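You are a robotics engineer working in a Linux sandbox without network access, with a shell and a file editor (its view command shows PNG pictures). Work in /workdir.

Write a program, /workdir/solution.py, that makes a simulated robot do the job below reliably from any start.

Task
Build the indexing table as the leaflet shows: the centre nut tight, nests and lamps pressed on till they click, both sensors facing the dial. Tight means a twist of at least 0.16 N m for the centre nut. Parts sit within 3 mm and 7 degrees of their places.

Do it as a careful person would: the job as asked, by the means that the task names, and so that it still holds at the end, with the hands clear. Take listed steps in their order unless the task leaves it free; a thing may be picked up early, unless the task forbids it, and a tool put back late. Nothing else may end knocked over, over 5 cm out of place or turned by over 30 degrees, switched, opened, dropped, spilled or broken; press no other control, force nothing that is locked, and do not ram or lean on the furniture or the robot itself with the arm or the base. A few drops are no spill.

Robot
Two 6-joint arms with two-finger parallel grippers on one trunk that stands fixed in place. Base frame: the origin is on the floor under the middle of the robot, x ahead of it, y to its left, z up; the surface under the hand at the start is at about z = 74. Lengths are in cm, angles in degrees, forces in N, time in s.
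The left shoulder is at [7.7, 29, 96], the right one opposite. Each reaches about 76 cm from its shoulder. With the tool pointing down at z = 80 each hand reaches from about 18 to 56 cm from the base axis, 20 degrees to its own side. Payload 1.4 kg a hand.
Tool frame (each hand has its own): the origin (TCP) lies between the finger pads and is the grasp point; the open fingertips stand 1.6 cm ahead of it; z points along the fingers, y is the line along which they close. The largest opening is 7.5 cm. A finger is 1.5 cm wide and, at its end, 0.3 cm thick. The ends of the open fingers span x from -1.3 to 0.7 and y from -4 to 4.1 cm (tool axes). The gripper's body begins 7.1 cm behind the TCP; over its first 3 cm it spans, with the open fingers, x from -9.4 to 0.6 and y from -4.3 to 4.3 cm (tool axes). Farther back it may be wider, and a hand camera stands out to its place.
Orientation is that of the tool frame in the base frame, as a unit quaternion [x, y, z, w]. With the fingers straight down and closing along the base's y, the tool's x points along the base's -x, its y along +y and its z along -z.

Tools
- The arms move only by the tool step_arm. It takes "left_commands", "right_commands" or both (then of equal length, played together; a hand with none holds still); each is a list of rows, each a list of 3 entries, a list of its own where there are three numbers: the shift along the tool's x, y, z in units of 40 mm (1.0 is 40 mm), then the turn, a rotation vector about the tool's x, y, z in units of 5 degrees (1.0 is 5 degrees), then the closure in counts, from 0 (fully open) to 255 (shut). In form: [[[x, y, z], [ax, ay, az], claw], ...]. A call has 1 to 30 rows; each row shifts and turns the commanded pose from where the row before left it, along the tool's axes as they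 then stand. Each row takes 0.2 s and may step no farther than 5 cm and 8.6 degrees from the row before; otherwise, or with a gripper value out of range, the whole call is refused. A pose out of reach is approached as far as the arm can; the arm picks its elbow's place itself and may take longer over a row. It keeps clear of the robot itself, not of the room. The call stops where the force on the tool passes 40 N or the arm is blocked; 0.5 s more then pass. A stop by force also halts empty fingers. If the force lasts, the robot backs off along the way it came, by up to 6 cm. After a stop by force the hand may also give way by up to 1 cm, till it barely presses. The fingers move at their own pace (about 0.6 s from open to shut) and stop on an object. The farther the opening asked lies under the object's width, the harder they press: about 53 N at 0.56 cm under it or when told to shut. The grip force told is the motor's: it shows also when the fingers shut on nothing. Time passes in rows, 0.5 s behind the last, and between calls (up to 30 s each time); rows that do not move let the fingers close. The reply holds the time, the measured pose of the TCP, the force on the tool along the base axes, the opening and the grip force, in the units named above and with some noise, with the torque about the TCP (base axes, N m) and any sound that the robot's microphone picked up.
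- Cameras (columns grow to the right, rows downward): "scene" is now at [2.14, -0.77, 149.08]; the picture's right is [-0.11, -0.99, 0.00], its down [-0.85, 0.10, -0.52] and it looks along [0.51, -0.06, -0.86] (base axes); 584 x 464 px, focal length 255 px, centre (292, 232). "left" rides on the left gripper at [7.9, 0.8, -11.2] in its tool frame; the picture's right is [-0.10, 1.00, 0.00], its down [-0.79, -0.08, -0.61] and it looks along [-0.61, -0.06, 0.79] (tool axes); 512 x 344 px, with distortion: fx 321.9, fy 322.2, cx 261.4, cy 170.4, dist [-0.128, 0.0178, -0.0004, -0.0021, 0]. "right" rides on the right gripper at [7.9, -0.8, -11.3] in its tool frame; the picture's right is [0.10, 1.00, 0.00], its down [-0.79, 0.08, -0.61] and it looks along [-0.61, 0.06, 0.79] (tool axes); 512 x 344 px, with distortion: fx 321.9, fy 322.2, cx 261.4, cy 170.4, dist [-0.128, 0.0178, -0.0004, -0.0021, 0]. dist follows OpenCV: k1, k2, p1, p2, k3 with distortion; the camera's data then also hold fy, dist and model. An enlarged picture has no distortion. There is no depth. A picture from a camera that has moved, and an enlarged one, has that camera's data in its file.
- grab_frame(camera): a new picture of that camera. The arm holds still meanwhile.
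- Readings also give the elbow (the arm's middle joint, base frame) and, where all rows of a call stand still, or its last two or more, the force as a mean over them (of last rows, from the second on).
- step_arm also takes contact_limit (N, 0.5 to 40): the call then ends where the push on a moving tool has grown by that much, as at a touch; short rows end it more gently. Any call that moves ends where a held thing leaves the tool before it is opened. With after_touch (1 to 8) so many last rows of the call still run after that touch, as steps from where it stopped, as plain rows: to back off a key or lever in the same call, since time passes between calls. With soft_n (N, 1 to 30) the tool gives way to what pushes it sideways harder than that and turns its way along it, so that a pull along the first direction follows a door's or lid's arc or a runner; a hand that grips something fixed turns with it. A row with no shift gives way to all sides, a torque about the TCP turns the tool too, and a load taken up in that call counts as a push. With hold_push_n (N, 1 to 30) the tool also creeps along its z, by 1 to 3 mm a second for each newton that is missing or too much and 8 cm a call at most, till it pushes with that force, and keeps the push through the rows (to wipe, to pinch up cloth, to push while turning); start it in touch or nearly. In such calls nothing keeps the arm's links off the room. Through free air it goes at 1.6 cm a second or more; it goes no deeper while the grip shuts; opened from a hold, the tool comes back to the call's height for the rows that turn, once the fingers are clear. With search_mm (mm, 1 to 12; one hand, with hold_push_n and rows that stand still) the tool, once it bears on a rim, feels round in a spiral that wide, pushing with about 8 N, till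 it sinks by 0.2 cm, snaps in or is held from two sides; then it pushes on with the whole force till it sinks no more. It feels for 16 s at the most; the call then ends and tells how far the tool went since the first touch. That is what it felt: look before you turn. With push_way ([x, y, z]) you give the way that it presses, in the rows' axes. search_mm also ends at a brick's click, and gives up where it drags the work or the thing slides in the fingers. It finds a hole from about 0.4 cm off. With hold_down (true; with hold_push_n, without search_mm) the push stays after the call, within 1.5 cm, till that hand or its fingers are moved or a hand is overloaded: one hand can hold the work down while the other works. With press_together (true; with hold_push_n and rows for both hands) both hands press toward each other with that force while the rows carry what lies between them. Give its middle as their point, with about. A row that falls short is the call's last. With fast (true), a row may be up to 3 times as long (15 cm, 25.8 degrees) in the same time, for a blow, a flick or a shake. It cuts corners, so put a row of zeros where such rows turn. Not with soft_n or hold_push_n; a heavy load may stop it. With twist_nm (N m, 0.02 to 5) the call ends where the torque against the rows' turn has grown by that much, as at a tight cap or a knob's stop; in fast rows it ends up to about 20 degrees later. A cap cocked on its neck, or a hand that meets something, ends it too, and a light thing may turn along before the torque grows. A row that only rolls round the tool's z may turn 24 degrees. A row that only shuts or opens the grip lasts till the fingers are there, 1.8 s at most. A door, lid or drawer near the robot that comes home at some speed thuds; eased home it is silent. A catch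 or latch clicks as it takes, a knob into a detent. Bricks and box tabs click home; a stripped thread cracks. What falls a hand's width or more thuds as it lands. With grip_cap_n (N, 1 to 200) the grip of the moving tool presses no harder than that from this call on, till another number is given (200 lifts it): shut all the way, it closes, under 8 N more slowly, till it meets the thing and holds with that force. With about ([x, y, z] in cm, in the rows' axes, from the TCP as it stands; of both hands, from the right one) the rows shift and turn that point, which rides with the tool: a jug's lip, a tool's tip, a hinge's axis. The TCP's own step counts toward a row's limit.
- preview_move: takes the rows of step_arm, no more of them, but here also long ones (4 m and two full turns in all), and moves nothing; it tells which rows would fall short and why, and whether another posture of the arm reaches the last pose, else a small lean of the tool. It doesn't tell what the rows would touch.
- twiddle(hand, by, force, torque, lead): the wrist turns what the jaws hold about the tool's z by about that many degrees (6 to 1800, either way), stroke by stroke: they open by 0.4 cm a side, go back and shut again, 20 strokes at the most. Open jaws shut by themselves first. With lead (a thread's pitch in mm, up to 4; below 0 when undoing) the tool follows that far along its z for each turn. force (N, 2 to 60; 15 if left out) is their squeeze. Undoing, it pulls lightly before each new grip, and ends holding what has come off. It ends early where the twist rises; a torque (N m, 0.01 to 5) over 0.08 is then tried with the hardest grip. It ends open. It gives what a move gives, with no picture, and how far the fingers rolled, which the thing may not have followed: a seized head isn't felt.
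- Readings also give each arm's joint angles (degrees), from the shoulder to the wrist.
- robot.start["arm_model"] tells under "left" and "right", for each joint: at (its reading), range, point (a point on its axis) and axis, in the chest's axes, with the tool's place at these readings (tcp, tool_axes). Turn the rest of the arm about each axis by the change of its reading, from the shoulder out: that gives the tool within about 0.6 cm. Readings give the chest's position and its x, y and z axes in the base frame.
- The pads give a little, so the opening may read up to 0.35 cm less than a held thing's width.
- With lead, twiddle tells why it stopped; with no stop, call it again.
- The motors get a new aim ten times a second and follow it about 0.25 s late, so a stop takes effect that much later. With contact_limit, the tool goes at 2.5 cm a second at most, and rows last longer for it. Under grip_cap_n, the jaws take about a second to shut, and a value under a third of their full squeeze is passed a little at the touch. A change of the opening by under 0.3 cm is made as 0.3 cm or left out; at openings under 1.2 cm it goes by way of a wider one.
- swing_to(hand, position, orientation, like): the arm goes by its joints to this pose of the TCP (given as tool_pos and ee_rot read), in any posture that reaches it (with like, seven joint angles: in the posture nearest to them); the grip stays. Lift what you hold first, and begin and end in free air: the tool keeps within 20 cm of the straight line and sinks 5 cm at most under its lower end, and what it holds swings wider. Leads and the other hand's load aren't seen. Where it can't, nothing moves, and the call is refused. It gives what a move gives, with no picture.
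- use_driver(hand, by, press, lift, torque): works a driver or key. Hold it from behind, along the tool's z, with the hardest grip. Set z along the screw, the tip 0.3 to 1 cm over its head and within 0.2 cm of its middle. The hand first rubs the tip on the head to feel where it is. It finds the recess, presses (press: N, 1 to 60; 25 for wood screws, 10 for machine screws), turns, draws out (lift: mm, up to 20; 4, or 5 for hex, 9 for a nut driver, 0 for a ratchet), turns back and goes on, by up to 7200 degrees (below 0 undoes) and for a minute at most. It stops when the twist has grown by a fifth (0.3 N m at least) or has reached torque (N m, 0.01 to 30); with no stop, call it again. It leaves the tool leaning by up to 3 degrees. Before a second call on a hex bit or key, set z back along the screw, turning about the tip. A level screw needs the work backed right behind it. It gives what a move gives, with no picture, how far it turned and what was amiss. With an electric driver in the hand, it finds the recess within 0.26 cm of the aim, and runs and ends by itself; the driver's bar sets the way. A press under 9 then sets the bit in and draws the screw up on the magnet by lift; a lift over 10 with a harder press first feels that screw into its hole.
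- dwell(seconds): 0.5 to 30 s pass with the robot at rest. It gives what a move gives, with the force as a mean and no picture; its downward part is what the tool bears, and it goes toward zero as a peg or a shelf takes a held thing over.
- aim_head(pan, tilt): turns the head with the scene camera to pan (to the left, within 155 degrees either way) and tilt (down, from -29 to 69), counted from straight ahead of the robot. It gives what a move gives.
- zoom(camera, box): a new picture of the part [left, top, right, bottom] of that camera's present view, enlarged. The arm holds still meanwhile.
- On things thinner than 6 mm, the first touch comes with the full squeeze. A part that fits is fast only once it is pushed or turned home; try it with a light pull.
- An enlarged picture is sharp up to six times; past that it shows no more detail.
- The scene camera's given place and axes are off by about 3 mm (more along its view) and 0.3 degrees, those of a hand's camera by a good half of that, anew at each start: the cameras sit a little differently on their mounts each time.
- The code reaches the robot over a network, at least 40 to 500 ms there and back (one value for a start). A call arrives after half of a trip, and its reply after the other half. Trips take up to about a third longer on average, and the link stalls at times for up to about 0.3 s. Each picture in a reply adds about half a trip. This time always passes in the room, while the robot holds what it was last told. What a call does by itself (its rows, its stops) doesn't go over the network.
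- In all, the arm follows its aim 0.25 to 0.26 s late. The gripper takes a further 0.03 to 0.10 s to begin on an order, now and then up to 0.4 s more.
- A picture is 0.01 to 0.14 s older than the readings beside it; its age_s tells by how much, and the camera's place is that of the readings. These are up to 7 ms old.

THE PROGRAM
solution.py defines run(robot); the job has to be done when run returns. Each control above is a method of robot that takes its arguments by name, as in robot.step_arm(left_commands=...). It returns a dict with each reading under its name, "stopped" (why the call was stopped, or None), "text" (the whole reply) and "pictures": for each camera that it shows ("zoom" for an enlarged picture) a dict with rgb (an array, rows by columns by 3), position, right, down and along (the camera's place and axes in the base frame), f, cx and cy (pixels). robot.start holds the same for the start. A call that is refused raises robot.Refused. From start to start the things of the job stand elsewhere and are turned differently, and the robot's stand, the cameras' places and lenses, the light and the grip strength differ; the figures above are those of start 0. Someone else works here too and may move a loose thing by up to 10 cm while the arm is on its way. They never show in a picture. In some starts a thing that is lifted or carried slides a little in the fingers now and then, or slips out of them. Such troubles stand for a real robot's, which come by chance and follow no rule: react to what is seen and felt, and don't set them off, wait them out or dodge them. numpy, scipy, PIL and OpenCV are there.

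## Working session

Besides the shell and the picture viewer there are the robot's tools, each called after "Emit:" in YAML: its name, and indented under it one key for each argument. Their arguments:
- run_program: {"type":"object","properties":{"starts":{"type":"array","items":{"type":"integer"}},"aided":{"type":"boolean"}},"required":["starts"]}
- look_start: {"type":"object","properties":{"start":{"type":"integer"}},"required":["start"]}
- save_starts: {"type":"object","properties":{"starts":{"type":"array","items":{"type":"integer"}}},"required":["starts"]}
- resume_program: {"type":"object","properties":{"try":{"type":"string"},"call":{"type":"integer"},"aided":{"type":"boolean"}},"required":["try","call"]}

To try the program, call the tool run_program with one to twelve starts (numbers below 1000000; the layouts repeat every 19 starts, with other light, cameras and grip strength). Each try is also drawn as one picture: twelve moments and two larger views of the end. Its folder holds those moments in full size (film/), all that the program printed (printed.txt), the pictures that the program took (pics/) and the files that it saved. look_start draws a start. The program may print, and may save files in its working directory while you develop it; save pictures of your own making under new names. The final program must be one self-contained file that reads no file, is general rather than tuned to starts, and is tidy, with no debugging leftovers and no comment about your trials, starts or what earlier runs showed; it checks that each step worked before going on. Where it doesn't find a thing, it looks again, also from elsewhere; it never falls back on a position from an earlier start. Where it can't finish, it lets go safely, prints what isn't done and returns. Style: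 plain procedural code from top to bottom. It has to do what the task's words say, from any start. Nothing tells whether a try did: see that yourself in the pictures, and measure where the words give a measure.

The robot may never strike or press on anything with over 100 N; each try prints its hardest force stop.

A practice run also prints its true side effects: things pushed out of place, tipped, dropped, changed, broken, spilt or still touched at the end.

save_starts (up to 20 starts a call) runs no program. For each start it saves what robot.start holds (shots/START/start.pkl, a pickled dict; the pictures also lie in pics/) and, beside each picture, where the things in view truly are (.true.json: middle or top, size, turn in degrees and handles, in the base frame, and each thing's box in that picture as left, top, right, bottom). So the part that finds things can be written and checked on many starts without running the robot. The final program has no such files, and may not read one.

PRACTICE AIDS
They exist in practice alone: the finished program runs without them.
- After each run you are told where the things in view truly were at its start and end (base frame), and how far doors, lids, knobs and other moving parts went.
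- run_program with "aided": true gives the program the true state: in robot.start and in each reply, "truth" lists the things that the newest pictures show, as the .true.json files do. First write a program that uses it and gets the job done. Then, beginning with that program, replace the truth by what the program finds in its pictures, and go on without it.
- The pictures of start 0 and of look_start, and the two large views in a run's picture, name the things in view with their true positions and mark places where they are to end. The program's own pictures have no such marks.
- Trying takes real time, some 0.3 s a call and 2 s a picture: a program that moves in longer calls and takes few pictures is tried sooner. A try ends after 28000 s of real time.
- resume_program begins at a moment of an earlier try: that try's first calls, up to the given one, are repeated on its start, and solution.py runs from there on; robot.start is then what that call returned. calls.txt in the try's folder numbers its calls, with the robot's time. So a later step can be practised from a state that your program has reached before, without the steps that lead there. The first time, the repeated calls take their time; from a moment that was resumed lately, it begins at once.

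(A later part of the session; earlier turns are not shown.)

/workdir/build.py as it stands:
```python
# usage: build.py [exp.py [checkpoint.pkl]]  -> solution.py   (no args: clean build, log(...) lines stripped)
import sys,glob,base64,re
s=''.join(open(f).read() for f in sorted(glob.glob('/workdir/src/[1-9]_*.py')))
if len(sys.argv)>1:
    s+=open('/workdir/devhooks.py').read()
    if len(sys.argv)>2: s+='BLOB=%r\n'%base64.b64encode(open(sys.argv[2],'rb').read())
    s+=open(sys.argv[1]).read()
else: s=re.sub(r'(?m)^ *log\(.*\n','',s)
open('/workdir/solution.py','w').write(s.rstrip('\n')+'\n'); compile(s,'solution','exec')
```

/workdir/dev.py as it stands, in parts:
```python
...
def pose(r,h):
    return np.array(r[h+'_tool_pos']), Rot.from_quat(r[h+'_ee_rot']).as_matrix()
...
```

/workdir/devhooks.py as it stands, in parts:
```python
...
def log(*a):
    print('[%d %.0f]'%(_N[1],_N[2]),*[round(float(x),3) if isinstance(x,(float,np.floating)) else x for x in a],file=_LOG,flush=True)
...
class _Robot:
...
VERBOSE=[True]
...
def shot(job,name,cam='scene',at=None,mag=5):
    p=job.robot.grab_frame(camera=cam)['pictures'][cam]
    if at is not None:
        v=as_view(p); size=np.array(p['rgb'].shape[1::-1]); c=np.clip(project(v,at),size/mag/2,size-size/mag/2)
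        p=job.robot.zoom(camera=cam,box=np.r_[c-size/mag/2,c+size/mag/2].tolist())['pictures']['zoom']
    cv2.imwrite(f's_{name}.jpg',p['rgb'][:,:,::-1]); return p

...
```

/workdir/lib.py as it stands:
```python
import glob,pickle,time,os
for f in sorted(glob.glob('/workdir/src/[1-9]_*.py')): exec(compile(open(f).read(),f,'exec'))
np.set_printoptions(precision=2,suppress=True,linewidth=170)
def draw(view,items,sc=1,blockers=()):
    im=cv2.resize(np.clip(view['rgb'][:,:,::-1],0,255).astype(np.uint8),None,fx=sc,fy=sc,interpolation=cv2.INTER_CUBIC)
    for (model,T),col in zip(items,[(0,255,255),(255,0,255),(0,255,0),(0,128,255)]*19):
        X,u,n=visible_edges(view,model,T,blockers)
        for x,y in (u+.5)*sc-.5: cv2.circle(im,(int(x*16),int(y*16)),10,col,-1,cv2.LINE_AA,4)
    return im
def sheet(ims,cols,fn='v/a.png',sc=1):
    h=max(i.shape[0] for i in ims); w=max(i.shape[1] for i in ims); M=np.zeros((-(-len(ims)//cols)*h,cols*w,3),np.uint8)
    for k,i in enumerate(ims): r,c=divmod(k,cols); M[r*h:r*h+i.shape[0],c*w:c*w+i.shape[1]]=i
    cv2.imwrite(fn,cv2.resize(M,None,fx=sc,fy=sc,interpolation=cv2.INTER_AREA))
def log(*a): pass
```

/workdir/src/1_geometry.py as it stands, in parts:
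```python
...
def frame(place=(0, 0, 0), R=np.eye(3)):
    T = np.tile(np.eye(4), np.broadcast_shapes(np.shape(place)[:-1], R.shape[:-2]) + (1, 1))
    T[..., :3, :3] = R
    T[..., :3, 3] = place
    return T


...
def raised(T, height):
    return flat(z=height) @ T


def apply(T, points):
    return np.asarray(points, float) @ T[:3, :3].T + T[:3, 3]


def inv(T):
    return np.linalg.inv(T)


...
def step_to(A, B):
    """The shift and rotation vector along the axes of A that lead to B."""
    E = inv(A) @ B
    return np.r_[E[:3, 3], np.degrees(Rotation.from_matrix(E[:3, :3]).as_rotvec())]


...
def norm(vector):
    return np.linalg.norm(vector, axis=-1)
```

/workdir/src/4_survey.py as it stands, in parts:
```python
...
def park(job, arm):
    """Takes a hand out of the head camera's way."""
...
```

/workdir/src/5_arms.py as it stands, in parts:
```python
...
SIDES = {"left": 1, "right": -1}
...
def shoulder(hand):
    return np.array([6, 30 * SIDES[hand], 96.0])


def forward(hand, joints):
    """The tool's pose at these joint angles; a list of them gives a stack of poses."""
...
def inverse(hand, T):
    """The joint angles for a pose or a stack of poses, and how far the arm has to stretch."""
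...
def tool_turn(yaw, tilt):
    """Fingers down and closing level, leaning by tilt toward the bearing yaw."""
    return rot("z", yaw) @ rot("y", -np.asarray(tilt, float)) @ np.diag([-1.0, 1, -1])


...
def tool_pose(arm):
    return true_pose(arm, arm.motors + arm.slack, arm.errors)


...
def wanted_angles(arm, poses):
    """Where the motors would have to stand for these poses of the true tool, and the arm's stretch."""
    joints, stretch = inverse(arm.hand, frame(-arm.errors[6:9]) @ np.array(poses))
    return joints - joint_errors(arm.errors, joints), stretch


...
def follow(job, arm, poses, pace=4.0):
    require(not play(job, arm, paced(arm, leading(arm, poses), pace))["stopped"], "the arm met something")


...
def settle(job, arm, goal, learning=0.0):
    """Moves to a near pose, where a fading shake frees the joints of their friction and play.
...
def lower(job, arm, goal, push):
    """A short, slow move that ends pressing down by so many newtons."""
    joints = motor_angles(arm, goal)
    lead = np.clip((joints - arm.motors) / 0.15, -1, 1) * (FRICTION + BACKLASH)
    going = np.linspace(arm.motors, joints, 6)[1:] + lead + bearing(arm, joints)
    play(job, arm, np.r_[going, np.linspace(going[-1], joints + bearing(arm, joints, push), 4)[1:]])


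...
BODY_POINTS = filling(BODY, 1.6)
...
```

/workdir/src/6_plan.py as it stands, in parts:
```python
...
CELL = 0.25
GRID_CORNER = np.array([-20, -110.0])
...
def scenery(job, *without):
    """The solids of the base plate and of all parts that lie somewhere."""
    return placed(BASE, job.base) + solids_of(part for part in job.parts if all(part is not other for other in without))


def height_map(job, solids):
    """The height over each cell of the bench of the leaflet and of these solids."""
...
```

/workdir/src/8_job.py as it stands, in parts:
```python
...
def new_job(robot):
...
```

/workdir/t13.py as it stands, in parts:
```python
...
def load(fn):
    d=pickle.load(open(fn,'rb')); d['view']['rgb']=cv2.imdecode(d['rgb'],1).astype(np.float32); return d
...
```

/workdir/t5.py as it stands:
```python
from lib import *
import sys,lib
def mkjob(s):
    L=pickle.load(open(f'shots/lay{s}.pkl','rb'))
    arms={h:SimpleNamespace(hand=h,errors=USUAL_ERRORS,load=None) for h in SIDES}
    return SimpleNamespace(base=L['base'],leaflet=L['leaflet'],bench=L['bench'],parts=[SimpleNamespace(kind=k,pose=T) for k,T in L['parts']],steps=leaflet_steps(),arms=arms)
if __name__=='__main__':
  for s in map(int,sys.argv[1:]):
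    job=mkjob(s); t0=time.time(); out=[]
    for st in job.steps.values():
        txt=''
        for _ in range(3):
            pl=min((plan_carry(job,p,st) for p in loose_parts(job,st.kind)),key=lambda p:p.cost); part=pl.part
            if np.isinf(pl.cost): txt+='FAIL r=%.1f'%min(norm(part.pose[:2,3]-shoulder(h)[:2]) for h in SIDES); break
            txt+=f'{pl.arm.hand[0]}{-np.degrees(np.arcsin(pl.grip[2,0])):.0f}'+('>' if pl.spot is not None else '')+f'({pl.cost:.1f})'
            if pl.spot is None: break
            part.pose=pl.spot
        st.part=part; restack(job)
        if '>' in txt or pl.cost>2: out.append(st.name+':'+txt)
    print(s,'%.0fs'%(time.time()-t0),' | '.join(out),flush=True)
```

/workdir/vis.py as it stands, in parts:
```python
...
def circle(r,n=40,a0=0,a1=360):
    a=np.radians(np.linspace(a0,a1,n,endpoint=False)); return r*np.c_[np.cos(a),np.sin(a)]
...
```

```bash
cd /workdir && for s in 9 12; do grep -hE "CARRY|  look" runs/025_start$s/log.txt | awk '/CARRY/{c=$0; n=0} /look/{n++; if(n==2) print c, "|", $0}' | sed -E 's/\[[0-9]+ [0-9]+\] +//g; s/CARRY//; s/cost [0-9.]+//' | cut -c1-170; done
```

```text
 sensor -> [32. -4.] right tilt 49.0  from [67.86  0.23] | look sensor 0.198 0.419 [5.8  1.63 0.12] 37.21
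 green lamp -> [31. -4.] right tilt 25.0  from [59.82 -9.34] | look green lamp 0.927 0.919 [-0.1  -0.1  -0.05] -0.0
 tall bush -> tall bush right tilt 10.0  from [30.92  2.16] | look tall bush 0.961 0.98 [-0.31  0.64  0.36] -0.0
 short bush -> short bush right tilt -0.0  from [ 49.97 -51.88] | look short bush 0.79 0.978 [-0.73 -0.73 -0.23] -0.0
 crank -> crank right tilt -0.0  from [ 31.29 -20.7 ] | look crank 0.916 0.824 [0.35 0.42 0.15] 0.715
 star wheel -> star wheel right tilt 15.0  from [31.63 14.06] | look star wheel 0.773 0.851 [-0.06  0.45  0.48] -0.286
 dial -> dial left tilt 25.0  from [53.63 22.49] | look dial 0.881 0.845 [ 0.15  0.05 -0.05] -0.148
 nut -> centre nut left tilt 35.0  from [61.23  4.42] | look nut 0.989 1.0 [-0.14 -0.02 -0.22] -0.0
 nut -> centre nut left tilt 46.0  from [63.19  3.6 ] | look nut 0.894 0.935 [-0.04 -0.11 -0.36] 0.0
 nest -> nest for blue right tilt 15.0  from [ 32.77 -32.54] | look nest 1.166 0.971 [ 0.18 -0.14  0.  ] 0.0
 nest -> nest for green right tilt 20.0  from [ 59.17 -33.06] | look nest 1.152 0.929 [-0.2  -0.35 -0.53] -0.0
 nest -> nest for yellow right tilt 25.0  from [ 62.51 -20.06] | look nest 1.147 0.986 [ 0.05 -0.24 -0.61] -0.0
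 nest -> nest for red right tilt 35.0  from [ 66.95 -37.13] | look nest 1.167 0.986 [-0.15 -0.4  -0.73] -0.001
 blue workpiece -> blue workpiece right tilt 20.0  from [ 39.23 -35.91] | look blue workpiece 0.876 1.0 [-0.12 -0.2  -0.2 ] -0.0
 green workpiece -> green workpiece right tilt 25.0  from [ 33.77 -10.22] | look green workpiece 0.627 0.876 [-0.01  0.3   0.02] -0.0
 yellow workpiece -> yellow workpiece right tilt -0.0  from [ 41.04 -49.4 ] | look yellow workpiece 1.062 0.973 [-0.26 -0.22 -0.11] -0.0
 red workpiece -> red workpiece right tilt -0.0  from [ 32.27 -39.98] | look red workpiece 1.057 0.929 [-0.15 -0.21 -0.12] 0.0
 post -> far post right tilt 30.0  from [40.36 19.89] | look post 0.787 0.828 [0.35 0.51 0.39] 0.844
 post -> left post left tilt 25.0  from [42.69 43.15] | look post 0.72 0.841 [ 0.15  0.07 -0.11] 0.04
 sensor -> far sensor left tilt 43.0  from [62.26 44.44] | look sensor 0.96 0.785 [ 0.04  0.06 -0.41] 1.482
 tall bush -> tall bush left tilt 10.0  from [48.28 41.03] | look tall bush 1.026 0.98 [-0.76  0.44 -0.16] -0.0
 short bush -> short bush right tilt -0.0  from [ 52.26 -28.86] | look short bush 0.626 0.978 [-0.14 -0.14 -0.18] -0.0
 crank -> crank right tilt 15.0  from [ 52.22 -48.82] | look crank 0.939 0.831 [-0.44 -0.44 -0.12] 0.012
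```

```bash
cd /workdir && cat > x13.py <<'EOF'
def run(robot):
    robot=_Robot(robot); VERBOSE[0]=False
    job=new_job(robot)
    try:
        arm=job.arms['right']
        for a in job.arms.values(): park(job,a)
        shot(job,'body')
        out=[]
        def ok(pose):
            here=forward(arm.hand,arm.aim); via=pose.copy(); via[2,3]=95
            rows=[[ (s[:3]/4).tolist(),(s[3:]/5).tolist(),0] for s in (step_to(here,via),step_to(via,pose))]
            r=robot.preview_move(right_commands=rows); return r['text']
        first=True
        for tilt,yaw in ((0,45),(15,45),(30,45),(45,45),(30,0),(30,90),(0,0),(0,90),(0,135),(-20,45)):
            for z in (76,80):
                lo,hi=14,44
                for _ in range(7):
                    mid=(lo+hi)/2; t=ok(frame((mid,-4,z),tool_turn(yaw,tilt)))
                    if first: log(t[:400]); first=False
                    if 'body' in t or 'fall short' in t and 'no row' not in t.lower(): lo=mid; why=t
                    else: hi=mid
                T=frame((hi,-4,z),tool_turn(yaw,tilt)); P=apply(T,BODY_POINTS)
                log('limit',tilt,yaw,z,hi,'nearest',P[P[:,0].argmin()],'cam',apply(T,(7.9,-.8,-11.2)),why[why.find('row'):][:110].replace('\n',' '))
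        VERBOSE[0]=True
        for stretch in (48,49.5,50.2,50.7,51.1,51.4):
            x=60.
            for _ in range(20):
                T=frame((x,-40,86),tool_turn(-10,50)); x+=stretch-float(wanted_angles(arm,T)[1])
            log('STRETCH',stretch,x,wanted_angles(arm,T)[0])
            if stretch==48: follow(job,arm,forward(arm.hand,np.linspace(arm.motors,inverse(arm.hand,T)[0],20)))
            for dz in (1.2,0):
                settle(job,arm,raised(T,dz-1.2)); log('   miss',step_to(raised(T,dz-1.2),tool_pose(arm))[:3])
    except Exception: log('CRASH',traceback.format_exc())
EOF
python3 build.py x13.py
```

```text
(no output)
```

Emit:
run_program:
  starts: [9]

```text
start 9: the program ran to its end; ended at 74 s after 160 calls; force stops 0; side effects: none; picture: runs/027_start9/film.png
truly, at the start (base frame, cm): short bush middle [50.0, -51.8, 74.6], turned 142.0 degrees; tall bush middle [31.1, 2.3, 74.9], turned 6.0 degrees; drive crank middle [30.7, -21.2, 75.4], turned -136.0 degrees; star wheel middle [31.9, 14.2, 75.8], turned 83.0 degrees; dial plate middle [54.0, 22.6, 75.1], turned -160.0 degrees; red workpiece middle [32.3, -39.8, 75.2], turned -116.0 degrees; yellow workpiece middle [41.1, -49.3, 75.2], turned -32.0 degrees; green workpiece middle [33.9, -10.1, 75.2], turned -136.0 degrees; blue workpiece middle [39.3, -35.8, 75.2], turned 45.0 degrees; sensor post middle [43.1, 43.3, 77.6], turned 78.0 degrees; light sensor middle [62.3, 44.7, 75.4], turned -113.0 degrees; sensor post middle [40.6, 20.0, 77.6], turned 122.0 degrees; light sensor middle [67.7, 0.4, 75.4], turned -106.0 degrees; centre nut middle [61.5, 4.4, 74.8], turned -110.0 degrees; dial nest middle [67.1, -37.1, 74.9], turned -125.0 degrees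; dial nest middle [32.9, -32.4, 74.9], turned 26.0 degrees
truly, at the end (base frame, cm): tall bush middle [31.1, 2.3, 74.9], turned 6.0 degrees; drive crank middle [30.7, -21.2, 75.4], turned -136.0 degrees; star wheel middle [31.9, 14.2, 75.8], turned 83.0 degrees; dial plate middle [54.0, 22.6, 75.1], turned -160.0 degrees; red workpiece middle [32.3, -39.8, 75.2], turned -116.0 degrees; green workpiece middle [33.9, -10.1, 75.2], turned -136.0 degrees; blue workpiece middle [39.3, -35.8, 75.2], turned 45.0 degrees; sensor post middle [43.1, 43.3, 77.6], turned 78.0 degrees; light sensor middle [62.3, 44.7, 75.4], turned -113.0 degrees; sensor post middle [40.6, 20.0, 77.6], turned 122.0 degrees; light sensor middle [67.7, 0.4, 75.4], turned -106.0 degrees; centre nut middle [61.5, 4.4, 74.8], turned -110.0 degrees; dial nest middle [67.1, -37.1, 74.9], turned -125.0 degrees; dial nest middle [32.9, -32.4, 74.9], turned 26.0 degrees; dial nest middle [62.7, -20.0, 74.9], turned -165.0 degrees; dial nest middle [59.3, -33.0, 74.9], turned -170.0 degrees
```

```bash
cd /workdir && cut -c1-260 runs/027_start9/log.txt
```

```text
[7 10]    preview_move r 2  F None gap None None  {'every row is in reach': ''}
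[7 10] every row is in reach
[8 10]    preview_move r 2  F None gap None None  {'right hand would fall short': "row 2 (row 2: the arm would meet the robot's body; short by 2.7 cm and 0.0 degrees; another posture of the arm reaches the last pose)"}
[9 10]    preview_move r 2  F None gap None None  {'every row is in reach': ''}
[10 10]    preview_move r 2  F None gap None None  {'every row is in reach': ''}
[11 10]    preview_move r 2  F None gap None None  {'every row is in reach': ''}
[12 10]    preview_move r 2  F None gap None None  {'every row is in reach': ''}
[13 10]    preview_move r 2  F None gap None None  {'every row is in reach': ''}
[13 10] limit 0 45 76 21.734 nearest [12.54 -9.94 88.6 ] cam [ 16.71 -10.15  87.2 ] row 2 (row 2: the arm would meet the robot's body; short by 2.7 cm and 0.0 degrees; another posture of the arm
[14 10]    preview_move r 2  F None gap None None  {'every row is in reach': ''}
[15 10]    preview_move r 2  F None gap None None  {'every row is in reach': ''}
[16 10]    preview_move r 2  F None gap None None  {'right hand would fall short': "row 2 (row 2: the arm would meet the robot's body; short by 7.4 cm and 0.0 degrees; no clear posture reaches the last pose from here)"}
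[17 10]    preview_move r 2  F None gap None None  {'right hand would fall short': "row 2 (row 2: the arm would meet the robot's body; short by 7.4 cm and 0.0 degrees; no clear posture reaches the last pose from here)"}
[18 10]    preview_move r 2  F None gap None None  {'right hand would fall short': "row 2 (row 2: the arm would meet the robot's body; short by 3.0 cm and 0.0 degrees; no clear posture reaches the last pose from here; it does with the tool turned by [-11.0, 11
[19 10]    preview_move r 2  F None gap None None  {'right hand would fall short': "row 2 (row 2: the arm would meet the robot's body; short by 1.3 cm and 0.0 degrees; no clear posture reaches the last pose from here; it does with the tool turned by [-11.0, 11
[20 10]    preview_move r 2  F None gap None None  {'every row is in reach': ''}
[20 10] limit 0 45 80 21.266 nearest [12.07 -9.94 92.6 ] cam [ 16.25 -10.15  91.2 ] row 2 (row 2: the arm would meet the robot's body; short by 1.3 cm and 0.0 degrees; no clear posture reaches t
[21 10]    preview_move r 2  F None gap None None  {'every row is in reach': ''}
[22 10]    preview_move r 2  F None gap None None  {'right hand would fall short': "row 2 (row 2: the arm would meet the robot's body; short by 6.2 cm and 0.0 degrees; no clear posture reaches the last pose from here; it does with the tool turned by [-11.0, 11
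[23 10]    preview_move r 2  F None gap None None  {'right hand would fall short': "row 2 (row 2: the arm would meet the robot's body; short by 1.1 cm and 0.0 degrees; no clear posture reaches the last pose from here; it does with the tool turned by [-15.0, 0.
[24 10]    preview_move r 2  F None gap None None  {'every row is in reach': ''}
[25 10]    preview_move r 2  F None gap None None  {'every row is in reach': ''}
[26 10]    preview_move r 2  F None gap None None  {'right hand would fall short': "row 2 (row 2: the arm would meet the robot's body; short by 0.5 cm and 0.0 degrees; another posture of the arm reaches the last pose)"}
[27 10]    preview_move r 2  F None gap None None  {'every row is in reach': ''}
[27 10] limit 15 45 76 25.953 nearest [ 14.71 -11.99  85.4 ] cam [ 19.07 -12.01  84.77] row 2 (row 2: the arm would meet the robot's body; short by 0.5 cm and 0.0 degrees; another posture of the arm
[28 10]    preview_move r 2  F None gap None None  {'every row is in reach': ''}
[29 10]    preview_move r 2  F None gap None None  {'right hand would fall short': "row 2 (row 2: the arm would meet the robot's body; short by 2.3 cm and 0.0 degrees; no clear posture reaches the last pose from here; it does with the tool turned by [-11.0, 11
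[30 10]    preview_move r 2  F None gap None None  {'every row is in reach': ''}
[31 10]    preview_move r 2  F None gap None None  {'every row is in reach': ''}
[32 10]    preview_move r 2  F None gap None None  {'right hand would fall short': "row 2 (row 2: the arm would meet the robot's body; short by 0.5 cm and 0.0 degrees; another posture of the arm reaches the last pose)"}
[33 10]    preview_move r 2  F None gap None None  {'every row is in reach': ''}
[34 10]    preview_move r 2  F None gap None None  {'every row is in reach': ''}
[34 10] limit 15 45 80 22.672 nearest [ 11.43 -11.99  89.4 ] cam [ 15.79 -12.01  88.77] row 2 (row 2: the arm would meet the robot's body; short by 0.5 cm and 0.0 degrees; another posture of the arm
[35 10]    preview_move r 2  F None gap None None  {'every row is in reach': ''}
[36 10]    preview_move r 2  F None gap None None  {'right hand would fall short': "row 2 (row 2: the arm would meet the robot's body; short by 7.5 cm and 0.0 degrees; no clear posture reaches the last pose from here; it does with the tool turned by [-21.0, 21
[37 10]    preview_move r 2  F None gap None None  {'right hand would fall short': "row 2 (row 2: the arm would meet the robot's body; short by 5.0 cm and 0.0 degrees; no clear posture reaches the last pose from here; it does with the tool turned by [-1.0, 14.
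[38 10]    preview_move r 2  F None gap None None  {'right hand would fall short': "row 2 (row 2: the arm would meet the robot's body; short by 3.9 cm and 0.0 degrees; another posture of the arm reaches the last pose)"}
[39 10]    preview_move r 2  F None gap None None  {'every row is in reach': ''}
[40 10]    preview_move r 2  F None gap None None  {'every row is in reach': ''}
[41 10]    preview_move r 2  F None gap None None  {'every row is in reach': ''}
[41 10] limit 30 45 76 27.359 nearest [ 14.73 -13.38  81.56] cam [ 19.13 -13.36  81.75] row 2 (row 2: the arm would meet the robot's body; short by 3.9 cm and 0.0 degrees; another posture of the arm
[42 10]    preview_move r 2  F None gap None None  {'every row is in reach': ''}
[43 10]    preview_move r 2  F None gap None None  {'right hand would fall short': "row 2 (row 2: the arm would meet the robot's body; short by 3.4 cm and 0.0 degrees; no clear posture reaches the last pose from here; it does with the tool turned by [-21.0, 21
[44 10]    preview_move r 2  F None gap None None  {'right hand would fall short': "row 2 (row 2: the arm would meet the robot's body; short by 0.9 cm and 0.0 degrees; no clear posture reaches the last pose from here; it does with the tool turned by [-14.0, 1.
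[45 10]    preview_move r 2  F None gap None None  {'every row is in reach': ''}
[46 10]    preview_move r 2  F None gap None None  {'right hand would fall short': "row 2 (row 2: the arm would meet the robot's body; short by 0.5 cm and 0.0 degrees; no clear posture reaches the last pose from here; it does with the tool turned by [-14.0, 1.
[47 10]    preview_move r 2  F None gap None None  {'every row is in reach': ''}
[48 10]    preview_move r 2  F None gap None None  {'right hand would fall short': "row 2 (row 2: the arm would meet the robot's body; short by 0.3 cm and 0.0 degrees; no clear posture reaches the last pose from here; it does with the tool turned by [-14.0, 1.
[48 10] limit 30 45 80 26.656 nearest [ 14.02 -13.38  85.56] cam [ 18.42 -13.36  85.75] row 2 (row 2: the arm would meet the robot's body; short by 0.3 cm and 0.0 degrees; no clear posture reaches t
[49 10]    preview_move r 2  F None gap None None  {'every row is in reach': ''}
[50 10]    preview_move r 2  F None gap None None  {'right hand would fall short': "row 1, 2 (row 1: the arm would meet the robot's body; short by 26.3 cm and 53.0 degrees; no clear posture reaches the last pose from here)"}
[51 10]    preview_move r 2  F None gap None None  {'right hand would fall short': "row 1, 2 (row 1: the arm would meet the robot's body; short by 23.6 cm and 47.0 degrees; no clear posture reaches the last pose from here; it does with the tool turned by [7.0,
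[52 10]    preview_move r 2  F None gap None None  {'right hand would fall short': "row 2 (row 2: the arm would meet the robot's body; short by 8.4 cm and 0.0 degrees; no clear posture reaches the last pose from here; it does with the tool turned by [-11.0, 11
[53 10]    preview_move r 2  F None gap None None  {'every row is in reach': ''}
[54 10]    preview_move r 2  F None gap None None  {'right hand would fall short': "row 2 (row 2: the arm would meet the robot's body; short by 8.2 cm and 0.0 degrees; no clear posture reaches the last pose from here; it does with the tool turned by [-11.0, 11
[55 10]    preview_move r 2  F None gap None None  {'right hand would fall short': "row 2 (row 2: the arm would meet the robot's body; short by 7.8 cm and 0.0 degrees; another posture of the arm reaches the last pose)"}
[55 10] limit 45 45 76 28.062 nearest [ 14.03 -11.67  90.35] cam [ 19.08 -14.12  78.33] row 2 (row 2: the arm would meet the robot's body; short by 7.8 cm and 0.0 degrees; another posture of the arm
[56 10]    preview_move r 2  F None gap None None  {'every row is in reach': ''}
[57 10]    preview_move r 2  F None gap None None  {'right hand would fall short': "row 1, 2 (row 1: the arm would meet the robot's body; short by 26.3 cm and 53.0 degrees; no clear posture reaches the last pose from here)"}
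[58 10]    preview_move r 2  F None gap None None  {'right hand would fall short': "row 1, 2 (row 1: the arm would meet the robot's body; short by 23.6 cm and 47.0 degrees; no clear posture reaches the last pose from here; it does with the tool turned by [7.0,
[59 10]    preview_move r 2  F None gap None None  {'right hand would fall short': "row 2 (row 2: the arm would meet the robot's body; short by 4.3 cm and 0.0 degrees; no clear posture reaches the last pose from here; it does with the tool turned by [-11.0, 11
[60 10]    preview_move r 2  F None gap None None  {'every row is in reach': ''}
[61 10]    preview_move r 2  F None gap None None  {'right hand would fall short': "row 2 (row 2: the arm would meet the robot's body; short by 4.2 cm and 0.0 degrees; no clear posture reaches the last pose from here; it does with the tool turned by [-11.0, 11
[62 10]    preview_move r 2  F None gap None None  {'right hand would fall short': "row 2 (row 2: the arm would meet the robot's body; short by 4.1 cm and 0.0 degrees; another posture of the arm reaches the last pose)"}
[62 10] limit 45 45 80 28.062 nearest [ 14.03 -11.67  94.35] cam [ 19.08 -14.12  82.33] row 2 (row 2: the arm would meet the robot's body; short by 4.1 cm and 0.0 degrees; another posture of the arm
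[63 10]    preview_move r 2  F None gap None None  {'right hand would fall short': "row 2 (row 2: the arm would meet the robot's body; short by 5.1 cm and 0.0 degrees; no clear posture reaches the last pose from here; it does with the tool turned by [-18.0, 21
[64 10]    preview_move r 2  F None gap None None  {'every row is in reach': ''}
[65 10]    preview_move r 2  F None gap None None  {'every row is in reach': ''}
[66 10]    preview_move r 2  F None gap None None  {'right hand would fall short': "row 2 (row 2: the arm would meet the robot's body; short by 4.3 cm and 0.0 degrees; no clear posture reaches the last pose from here; it does with the tool turned by [-9.0, 11.
[67 10]    preview_move r 2  F None gap None None  {'every row is in reach': ''}
[68 10]    preview_move r 2  F None gap None None  {'right hand would fall short': "row 2 (row 2: the arm would meet the robot's body; short by 4.1 cm and 0.0 degrees; no clear posture reaches the last pose from here; it does with the tool turned by [-13.0, 0.
[69 10]    preview_move r 2  F None gap None None  {'right hand would fall short': "row 2 (row 2: the arm would meet the robot's body; short by 3.8 cm and 0.0 degrees; another posture of the arm reaches the last pose)"}
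[69 10] limit 30 0 76 31.812 nearest [16.25 -6.3  81.56] cam [19.37 -4.8  81.75] row 2 (row 2: the arm would meet the robot's body; short by 3.8 cm and 0.0 degrees; another posture of the arm
[70 10]    preview_move r 2  F None gap None None  {'right hand would fall short': "row 2 (row 2: the arm would meet the robot's body; short by 1.1 cm and 0.0 degrees; no clear posture reaches the last pose from here; it does with the tool turned by [-9.0, 11.
[71 10]    preview_move r 2  F None gap None None  {'every row is in reach': ''}
[72 10]    preview_move r 2  F None gap None None  {'every row is in reach': ''}
[73 10]    preview_move r 2  F None gap None None  {'right hand would fall short': "row 2 (row 2: the arm would meet the robot's body; short by 0.5 cm and 0.0 degrees; no clear posture reaches the last pose from here; it does with the tool turned by [-9.0, 11.
[74 10]    preview_move r 2  F None gap None None  {'every row is in reach': ''}
[75 10]    preview_move r 2  F None gap None None  {'right hand would fall short': "row 2 (row 2: the arm would meet the robot's body; short by 0.3 cm and 0.0 degrees; no clear posture reaches the last pose from here; it does with the tool turned by [-13.0, 0.
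[76 10]    preview_move r 2  F None gap None None  {'every row is in reach': ''}
[76 10] limit 30 0 80 31.578 nearest [16.01 -6.3  85.56] cam [19.14 -4.8  85.75] row 2 (row 2: the arm would meet the robot's body; short by 0.3 cm and 0.0 degrees; no clear posture reaches t
[77 10]    preview_move r 2  F None gap None None  {'every row is in reach': ''}
[78 10]    preview_move r 2  F None gap None None  {'right hand would fall short': "row 2 (row 2: the arm would meet the robot's body; short by 7.4 cm and 0.0 degrees; no clear posture reaches the last pose from here; it does with the tool turned by [0.0, 13.0
[79 10]    preview_move r 2  F None gap None None  {'every row is in reach': ''}
[80 10]    preview_move r 2  F None gap None None  {'every row is in reach': ''}
[81 10]    preview_move r 2  F None gap None None  {'right hand would fall short': "row 2 (row 2: the arm would meet the robot's body; short by 5.5 cm and 0.0 degrees; no clear posture reaches the last pose from here; it does with the tool turned by [-11.0, 9.
[82 10]    preview_move r 2  F None gap None None  {'every row is in reach': ''}
[83 10]    preview_move r 2  F None gap None None  {'every row is in reach': ''}
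[83 10] limit 30 90 76 22.672 nearest [17.17  0.59 86.85] cam [ 23.47 -16.44  81.75] row 2 (row 2: the arm would meet the robot's body; short by 5.5 cm and 0.0 degrees; no clear posture reaches t
[84 10]    preview_move r 2  F None gap None None  {'every row is in reach': ''}
[85 10]    preview_move r 2  F None gap None None  {'right hand would fall short': "row 2 (row 2: the arm would meet the robot's body; short by 3.4 cm and 0.0 degrees; no clear posture reaches the last pose from here; it does with the tool turned by [0.0, 13.0
[86 10]    preview_move r 2  F None gap None None  {'every row is in reach': ''}
[87 10]    preview_move r 2  F None gap None None  {'every row is in reach': ''}
[88 10]    preview_move r 2  F None gap None None  {'right hand would fall short': "row 2 (row 2: the arm would meet the robot's body; short by 1.5 cm and 0.0 degrees; no clear posture reaches the last pose from here; it does with the tool turned by [-11.0, 9.
[89 10]    preview_move r 2  F None gap None None  {'every row is in reach': ''}
[90 10]    preview_move r 2  F None gap None None  {'every row is in reach': ''}
[90 10] limit 30 90 80 22.672 nearest [17.17  0.59 90.85] cam [ 23.47 -16.44  85.75] row 2 (row 2: the arm would meet the robot's body; short by 1.5 cm and 0.0 degrees; no clear posture reaches t
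[91 10]    preview_move r 2  F None gap None None  {'every row is in reach': ''}
[92 10]    preview_move r 2  F None gap None None  {'every row is in reach': ''}
[93 10]    preview_move r 2  F None gap None None  {'every row is in reach': ''}
[94 10]    preview_move r 2  F None gap None None  {'right hand would fall short': "row 2 (row 2: the arm would meet the robot's body; short by 11.5 cm and 0.0 degrees; no clear posture reaches the last pose from here; it does with the tool turned by [0.0, 30.
[95 10]    preview_move r 2  F None gap None None  {'right hand would fall short': "row 2 (row 2: the arm would meet the robot's body; short by 11.5 cm and 0.0 degrees; no clear posture reaches the last pose from here; it does with the tool turned by [-11.0, 1
[96 10]    preview_move r 2  F None gap None None  {'right hand would fall short': "row 2 (row 2: the arm would meet the robot's body; short by 1.7 cm and 0.0 degrees; another posture of the arm reaches the last pose)"}
[97 10]    preview_move r 2  F None gap None None  {'every row is in reach': ''}
[97 10] limit 0 0 76 17.516 nearest [ 6.82 -6.3  88.6 ] cam [ 9.62 -4.8  87.2 ] row 2 (row 2: the arm would meet the robot's body; short by 1.7 cm and 0.0 degrees; another posture of the arm
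[98 10]    preview_move r 2  F None gap None None  {'every row is in reach': ''}
[99 10]    preview_move r 2  F None gap None None  {'every row is in reach': ''}
[100 10]    preview_move r 2  F None gap None None  {'every row is in reach': ''}
[101 10]    preview_move r 2  F None gap None None  {'right hand would fall short': "row 2 (row 2: the arm would meet the robot's body; short by 7.6 cm and 0.0 degrees; no clear posture reaches the last pose from here)"}
[102 10]    preview_move r 2  F None gap None None  {'right hand would fall short': "row 2 (row 2: the arm would meet the robot's body; short by 7.4 cm and 0.0 degrees; no clear posture reaches the last pose from here)"}
[103 10]    preview_move r 2  F None gap None None  {'every row is in reach': ''}
[104 10]    preview_move r 2  F None gap None None  {'right hand would fall short': "row 2 (row 2: the arm would meet the robot's body; short by 3.0 cm and 0.0 degrees; another posture of the arm reaches the last pose)"}
[104 10] limit 0 0 80 17.281 nearest [ 6.58 -6.3  92.6 ] cam [ 9.38 -4.8  91.2 ] row 2 (row 2: the arm would meet the robot's body; short by 3.0 cm and 0.0 degrees; another posture of the arm
[105 10]    preview_move r 2  F None gap None None  {'every row is in reach': ''}
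[106 10]    preview_move r 2  F None gap None None  {'right hand would fall short': "row 2 (row 2: the arm would meet the robot's body; short by 6.9 cm and 0.0 degrees; no clear posture reaches the last pose from here; it does with the tool turned by [0.0, 15.
[107 10]    preview_move r 2  F None gap None None  {'every row is in reach': ''}
[108 10]    preview_move r 2  F None gap None None  {'every row is in reach': ''}
[109 10]    preview_move r 2  F None gap None None  {'right hand would fall short': "row 2 (row 2: the arm would meet the robot's body; short by 4.7 cm and 0.0 degrees; no clear posture reaches the last pose from here; it does with the tool turned by [-11.0, 1
[110 10]    preview_move r 2  F None gap None None  {'every row is in reach': ''}
[111 10]    preview_move r 2  F None gap None None  {'every row is in reach': ''}
[111 10] limit 0 90 76 22.672 nearest [17.17  5.4  83.1 ] cam [ 23.47 -11.9   87.2 ] row 2 (row 2: the arm would meet the robot's body; short by 4.7 cm and 0.0 degrees; no clear posture reaches t
[112 10]    preview_move r 2  F None gap None None  {'every row is in reach': ''}
[113 10]    preview_move r 2  F None gap None None  {'right hand would fall short': "row 2 (row 2: the arm would meet the robot's body; short by 2.9 cm and 0.0 degrees; no clear posture reaches the last pose from here; it does with the tool turned by [0.0, 15.
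[114 10]    preview_move r 2  F None gap None None  {'every row is in reach': ''}
[115 10]    preview_move r 2  F None gap None None  {'every row is in reach': ''}
[116 10]    preview_move r 2  F None gap None None  {'right hand would fall short': "row 2 (row 2: the arm would meet the robot's body; short by 0.5 cm and 0.0 degrees; no clear posture reaches the last pose from here; it does with the tool turned by [-11.0, 1
[117 10]    preview_move r 2  F None gap None None  {'every row is in reach': ''}
[118 10]    preview_move r 2  F None gap None None  {'every row is in reach': ''}
[118 10] limit 0 90 80 22.672 nearest [17.17  5.4  87.1 ] cam [ 23.47 -11.9   91.2 ] row 2 (row 2: the arm would meet the robot's body; short by 0.5 cm and 0.0 degrees; no clear posture reaches t
[119 10]    preview_move r 2  F None gap None None  {'right hand would fall short': 'row 1, 2 (row 1: joint 6 at its end (1 is at the shoulder); short by 29.1 cm and 84.0 degrees; another posture of the arm reaches the last pose)'}
[120 10]    preview_move r 2  F None gap None None  {'right hand would fall short': 'row 1, 2 (row 1: joint 6 at its end (1 is at the shoulder); short by 31.2 cm and 86.0 degrees; another posture of the arm reaches the last pose)'}
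[121 10]    preview_move r 2  F None gap None None  {'right hand would fall short': 'row 1, 2 (row 1: joint 6 at its end (1 is at the shoulder); short by 32.3 cm and 87.0 degrees; another posture of the arm reaches the last pose)'}
[122 10]    preview_move r 2  F None gap None None  {'right hand would fall short': 'row 1, 2 (row 1: joint 6 at its end (1 is at the shoulder); short by 32.9 cm and 88.0 degrees; another posture of the arm reaches the last pose)'}
[123 10]    preview_move r 2  F None gap None None  {'right hand would fall short': 'row 1, 2 (row 1: joint 6 at its end (1 is at the shoulder); short by 33.2 cm and 88.0 degrees; another posture of the arm reaches the last pose)'}
[124 10]    preview_move r 2  F None gap None None  {'right hand would fall short': 'row 1, 2 (row 1: joint 6 at its end (1 is at the shoulder); short by 33.4 cm and 88.0 degrees; another posture of the arm reaches the last pose)'}
[125 10]    preview_move r 2  F None gap None None  {'right hand would fall short': 'row 1, 2 (row 1: joint 6 at its end (1 is at the shoulder); short by 33.4 cm and 88.0 degrees; another posture of the arm reaches the last pose)'}
[125 10] limit 0 135 76 44 nearest [33.46 -1.24 83.1 ] cam [50.15 -9.02 87.2 ] row 1, 2 (row 1: joint 6 at its end (1 is at the shoulder); short by 33.4 cm and 88.0 degrees; another posture
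[126 10]    preview_move r 2  F None gap None None  {'right hand would fall short': 'row 1, 2 (row 1: joint 6 at its end (1 is at the shoulder); short by 29.1 cm and 84.0 degrees; another posture of the arm reaches the last pose)'}
[127 10]    preview_move r 2  F None gap None None  {'right hand would fall short': 'row 1, 2 (row 1: joint 6 at its end (1 is at the shoulder); short by 31.2 cm and 86.0 degrees; another posture of the arm reaches the last pose)'}
[128 10]    preview_move r 2  F None gap None None  {'right hand would fall short': 'row 1, 2 (row 1: joint 6 at its end (1 is at the shoulder); short by 32.3 cm and 87.0 degrees; another posture of the arm reaches the last pose)'}
[129 10]    preview_move r 2  F None gap None None  {'right hand would fall short': 'row 1, 2 (row 1: joint 6 at its end (1 is at the shoulder); short by 32.9 cm and 88.0 degrees; another posture of the arm reaches the last pose)'}
[130 10]    preview_move r 2  F None gap None None  {'right hand would fall short': 'row 1, 2 (row 1: joint 6 at its end (1 is at the shoulder); short by 33.2 cm and 88.0 degrees; another posture of the arm reaches the last pose)'}
[131 10]    preview_move r 2  F None gap None None  {'right hand would fall short': 'row 1, 2 (row 1: joint 6 at its end (1 is at the shoulder); short by 33.4 cm and 88.0 degrees; another posture of the arm reaches the last pose)'}
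[132 10]    preview_move r 2  F None gap None None  {'right hand would fall short': 'row 1, 2 (row 1: joint 6 at its end (1 is at the shoulder); short by 33.4 cm and 88.0 degrees; another posture of the arm reaches the last pose)'}
[132 10] limit 0 135 80 44 nearest [33.46 -1.24 87.1 ] cam [50.15 -9.02 91.2 ] row 1, 2 (row 1: joint 6 at its end (1 is at the shoulder); short by 33.4 cm and 88.0 degrees; another posture
[133 10]    preview_move r 2  F None gap None None  {'right hand would fall short': 'row 1, 2 (row 1: joint 4 at its end (1 is at the shoulder); short by 9.3 cm and 17.0 degrees; another posture of the arm reaches the last pose)'}
[134 10]    preview_move r 2  F None gap None None  {'right hand would fall short': 'row 1, 2 (row 1: joint 4 at its end (1 is at the shoulder); short by 15.5 cm and 28.0 degrees; another posture of the arm reaches the last pose)'}
[135 10]    preview_move r 2  F None gap None None  {'right hand would fall short': 'row 1, 2 (row 1: joint 4 at its end (1 is at the shoulder); short by 18.8 cm and 33.0 degrees; no clear posture reaches the last pose from here; it does with the tool turned b
[136 10]    preview_move r 2  F None gap None None  {'right hand would fall short': 'row 1, 2 (row 1: joint 4 at its end (1 is at the shoulder); short by 20.1 cm and 35.0 degrees; no clear posture reaches the last pose from here; it does with the tool turned b
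[137 10]    preview_move r 2  F None gap None None  {'right hand would fall short': 'row 1, 2 (row 1: joint 4 at its end (1 is at the shoulder); short by 21.4 cm and 37.0 degrees; no clear posture reaches the last pose from here; it does with the tool turned b
[138 10]    preview_move r 2  F None gap None None  {'right hand would fall short': 'row 1, 2 (row 1: joint 4 at its end (1 is at the shoulder); short by 21.5 cm and 37.0 degrees; no clear posture reaches the last pose from here; it does with the tool turned b
[139 10]    preview_move r 2  F None gap None None  {'right hand would fall short': 'row 1, 2 (row 1: joint 4 at its end (1 is at the shoulder); short by 21.5 cm and 37.0 degrees; no clear posture reaches the last pose from here; it does with the tool turned b
[139 10] limit -20 45 76 44 nearest [38.31 -6.44 91.5 ] cam [42.03 -7.11 89.23] row 1, 2 (row 1: joint 4 at its end (1 is at the shoulder); short by 21.5 cm and 37.0 degrees; no clear postur
[140 10]    preview_move r 2  F None gap None None  {'right hand would fall short': 'row 1, 2 (row 1: joint 4 at its end (1 is at the shoulder); short by 9.3 cm and 17.0 degrees; another posture of the arm reaches the last pose)'}
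[141 10]    preview_move r 2  F None gap None None  {'right hand would fall short': 'row 1, 2 (row 1: joint 4 at its end (1 is at the shoulder); short by 15.5 cm and 28.0 degrees; no clear posture reaches the last pose from here; it does with the tool turned b
[142 10]    preview_move r 2  F None gap None None  {'right hand would fall short': 'row 1, 2 (row 1: joint 4 at its end (1 is at the shoulder); short by 18.8 cm and 33.0 degrees; no clear posture reaches the last pose from here; it does with the tool turned b
[143 10]    preview_move r 2  F None gap None None  {'right hand would fall short': 'row 1, 2 (row 1: joint 4 at its end (1 is at the shoulder); short by 20.1 cm and 35.0 degrees; no clear posture reaches the last pose from here; it does with the tool turned b
[144 10]    preview_move r 2  F None gap None None  {'right hand would fall short': 'row 1, 2 (row 1: joint 4 at its end (1 is at the shoulder); short by 21.4 cm and 37.0 degrees; no clear posture reaches the last pose from here; it does with the tool turned b
[145 10]    preview_move r 2  F None gap None None  {'right hand would fall short': 'row 1, 2 (row 1: joint 4 at its end (1 is at the shoulder); short by 21.5 cm and 37.0 degrees; no clear posture reaches the last pose from here; it does with the tool turned b
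[146 10]    preview_move r 2  F None gap None None  {'right hand would fall short': 'row 1, 2 (row 1: joint 4 at its end (1 is at the shoulder); short by 21.5 cm and 37.0 degrees; no clear posture reaches the last pose from here; it does with the tool turned b
[146 10] limit -20 45 80 44 nearest [38.31 -6.44 95.5 ] cam [42.03 -7.11 93.23] row 1, 2 (row 1: joint 4 at its end (1 is at the shoulder); short by 21.5 cm and 37.0 degrees; no clear postur
[146 10] STRETCH 48 69.983 [-8.68 57.97 56.69 14.68  1.01  0.85]
[147 31]    step_arm r 19  F [-7.1, 0.7, -0.3] gap 7.51 0.0  
[148 35]    step_arm r 15  F [-3.6, 0.2, 0.8] gap 7.51 0.0  
[148 35]    miss [-0.48 -0.01 -0.26]
[149 39]    step_arm r 16  F [-0.2, -0.4, 0.3] gap 7.51 0.0  
[149 39]    miss [-0.29  0.02 -0.16]
[149 39] STRETCH 49.5 71.525 [-8.44 63.24 46.47 19.59  1.19  1.  ]
[150 42]    step_arm r 16  F [-3.5, 0.4, 0.1] gap 7.51 0.0  
[150 42]    miss [-0.03 -0.05  0.06]
[151 46]    step_arm r 16  F [-1.4, -0.1, -0.5] gap 7.51 0.1  
[151 46]    miss [ 1.09 -0.27  0.34]
[151 46] STRETCH 50.2 72.244 [-8.34 66.3  40.46 22.53  1.27  1.07]
[152 50]    step_arm r 16  F [1.5, -0.7, 0.7] gap 7.51 0.0  
[152 50]    miss [ 0.63 -0.16  0.36]
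[153 54]    step_arm r 15  F [-2.6, 0.1, -0.1] gap 7.51 0.1  
[153 54]    miss [-0.44 -0.07 -0.34]
[153 54] STRETCH 50.7 72.757 [-8.26 68.96 35.19 25.12  1.33  1.12]
[154 57]    step_arm r 15  F [-7.4, 1.8, -1.3] gap 7.51 0.1  
[154 57]    miss [-0.76 -0.09 -0.23]
[155 62]    step_arm r 17  F [0.2, 0.5, -0.1] gap 7.51 0.0  
[155 62]    miss [-0.05 -0.17 -0.01]
[155 62] STRETCH 51.1 73.168 [-8.21 71.65 29.82 27.79  1.37  1.15]
[156 65]    step_arm r 15  F [5.7, -1.0, -0.8] gap 7.51 0.0  
[156 65]    miss [ 0.15 -0.05  0.07]
[157 69]    step_arm r 15  F [3.8, -0.2, -0.9] gap 7.51 0.0  
[157 69]    miss [0.51 0.09 0.17]
[157 69] STRETCH 51.4 73.475 [-8.16 74.47 24.16 30.63  1.41  1.18]
[158 73]    step_arm r 15  F [-36.3, 5.5, -3.7] gap 7.51 0.0  
[158 73]    miss [ 6.3  -0.11  1.63]
[159 73]    step_arm r 21  F [6.3, -0.8, -1.5] gap 7.51 0.0 stopped in row 1 (right hand): the arm was blocked; the commanded pose is now the measured one 
[160 74]    swing_to r 0 {'hand': 'right', 'position': [70.48858286682284, -39.58431868516617, 80.23958611428043], 'orientation': [0.07898936789521785, 0.9334025974938558, -0.03271009977005083, 0.3484972311572506]} F [-0.3, 0.4, -0.7] gap 7.51 0.1  
[160 74]    miss [ 8.75 -0.23  1.66]
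```

```bash
cd /workdir
cat > t21.py <<'EOF'
from t5 import *
for s in range(19):
    job=mkjob(s); out=[]
    for p in job.parts:
        r=min(norm(p.pose[:2,3]-shoulder(h)[:2]) for h in SIDES)
        if r>64.5:
            q=apply(inv(job.base),p.pose[:3,3]); behind=abs(q[1]+2)<20 
            out.append('%s (%.0f,%.0f) r%.1f%s'%(p.kind,*p.pose[:2,3],r,' B%.0f'%(q[0]-12.2) if behind else ''))
    print(s,'base',job.base[:2,3].round(0),' | '.join(out))
EOF
python3 t21.py
```

```text
0 base [46.  2.] 
1 base [46. 12.] 
2 base [51. -3.] sensor (69,3) r68.2 B6 | nest (69,-6) r67.7 B6 | yellow workpiece (76,-36) r70.3
3 base [46.  7.] sensor (71,43) r66.4 | nest (74,-16) r69.0
4 base [46. -3.] nest (65,2) r65.6 B7
5 base [46.  2.] green lamp (70,-22) r64.7
6 base [46. -8.] green workpiece (69,-45) r65.0
7 base [45.  3.] red lamp (73,-28) r67.1
8 base [46.  2.] nut (77,24) r71.2
9 base [46. -3.] sensor (68,0) r68.7 B10
10 base [46.  2.] 
11 base [46.  2.] 
12 base [46.  2.] star wheel (69,45) r64.9 | nest (63,0) r64.8 B5
13 base [46. 12.] crank (73,-18) r67.6 | yellow workpiece (71,-36) r64.9
14 base [46. 13.] green workpiece (65,4) r64.8 B7 | red workpiece (71,-16) r66.2
15 base [46.  2.] red lamp (74,-28) r68.3
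16 base [52.  7.] post (71,51) r68.5 | red lamp (80,-27) r74.1 | nest (71,-1) r71.3 B7
17 base [46.  2.] 
18 base [41. 17.] post (62,63) r65.4
```

Emit:
save_starts:
  starts: [35,54]

```text
shots/35: start.pkl, pics/000_scene.true.json, pics/000_right.true.json, pics/000_left.true.json
shots/54: start.pkl, pics/000_scene.true.json, pics/000_right.true.json, pics/000_left.true.json
```

```bash
cd /workdir && python3 - <<'EOF'
import json
for s in (16,35,54):
    d=json.load(open(f'shots/{s}/pics/000_scene.true.json'))
    it=d if isinstance(d,list) else d.get('things',d)
    print(s,[(t['name'][:9],[round(v,1) for v in t.get('middle',t.get('top'))[:2]]) for t in it][:7])
EOF
python3 - <<'EOF'
import sys; sys.path.insert(0,'/workdir')
import os; os.chdir('/workdir')
from t5 import *
ims=[]
for s in (2,9,16,8):
    job=mkjob(s); g=height_map(job,scenery(job))
    im=cv2.applyColorMap(np.clip((g-74)*28,0,255).astype('uint8'),cv2.COLORMAP_TURBO)
    P=lambda x,y:(int((x-GRID_CORNER[0])/CELL),int((y-GRID_CORNER[1])/CELL))
    for h in SIDES:
        for r in (50,60,70): cv2.circle(im,P(*shoulder(h)[:2]),int(r/CELL),(200,200,200),1)
    ims.append(np.ascontiguousarray(im[200:680,170:450].transpose(1,0,2)[::-1,::-1]))
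sheet(ims,2,sc=1.5)
EOF
```

```text
Traceback (most recent call last):
  File "<stdin>", line 5, in <module>
TypeError: 'NoneType' object is not subscriptable
```

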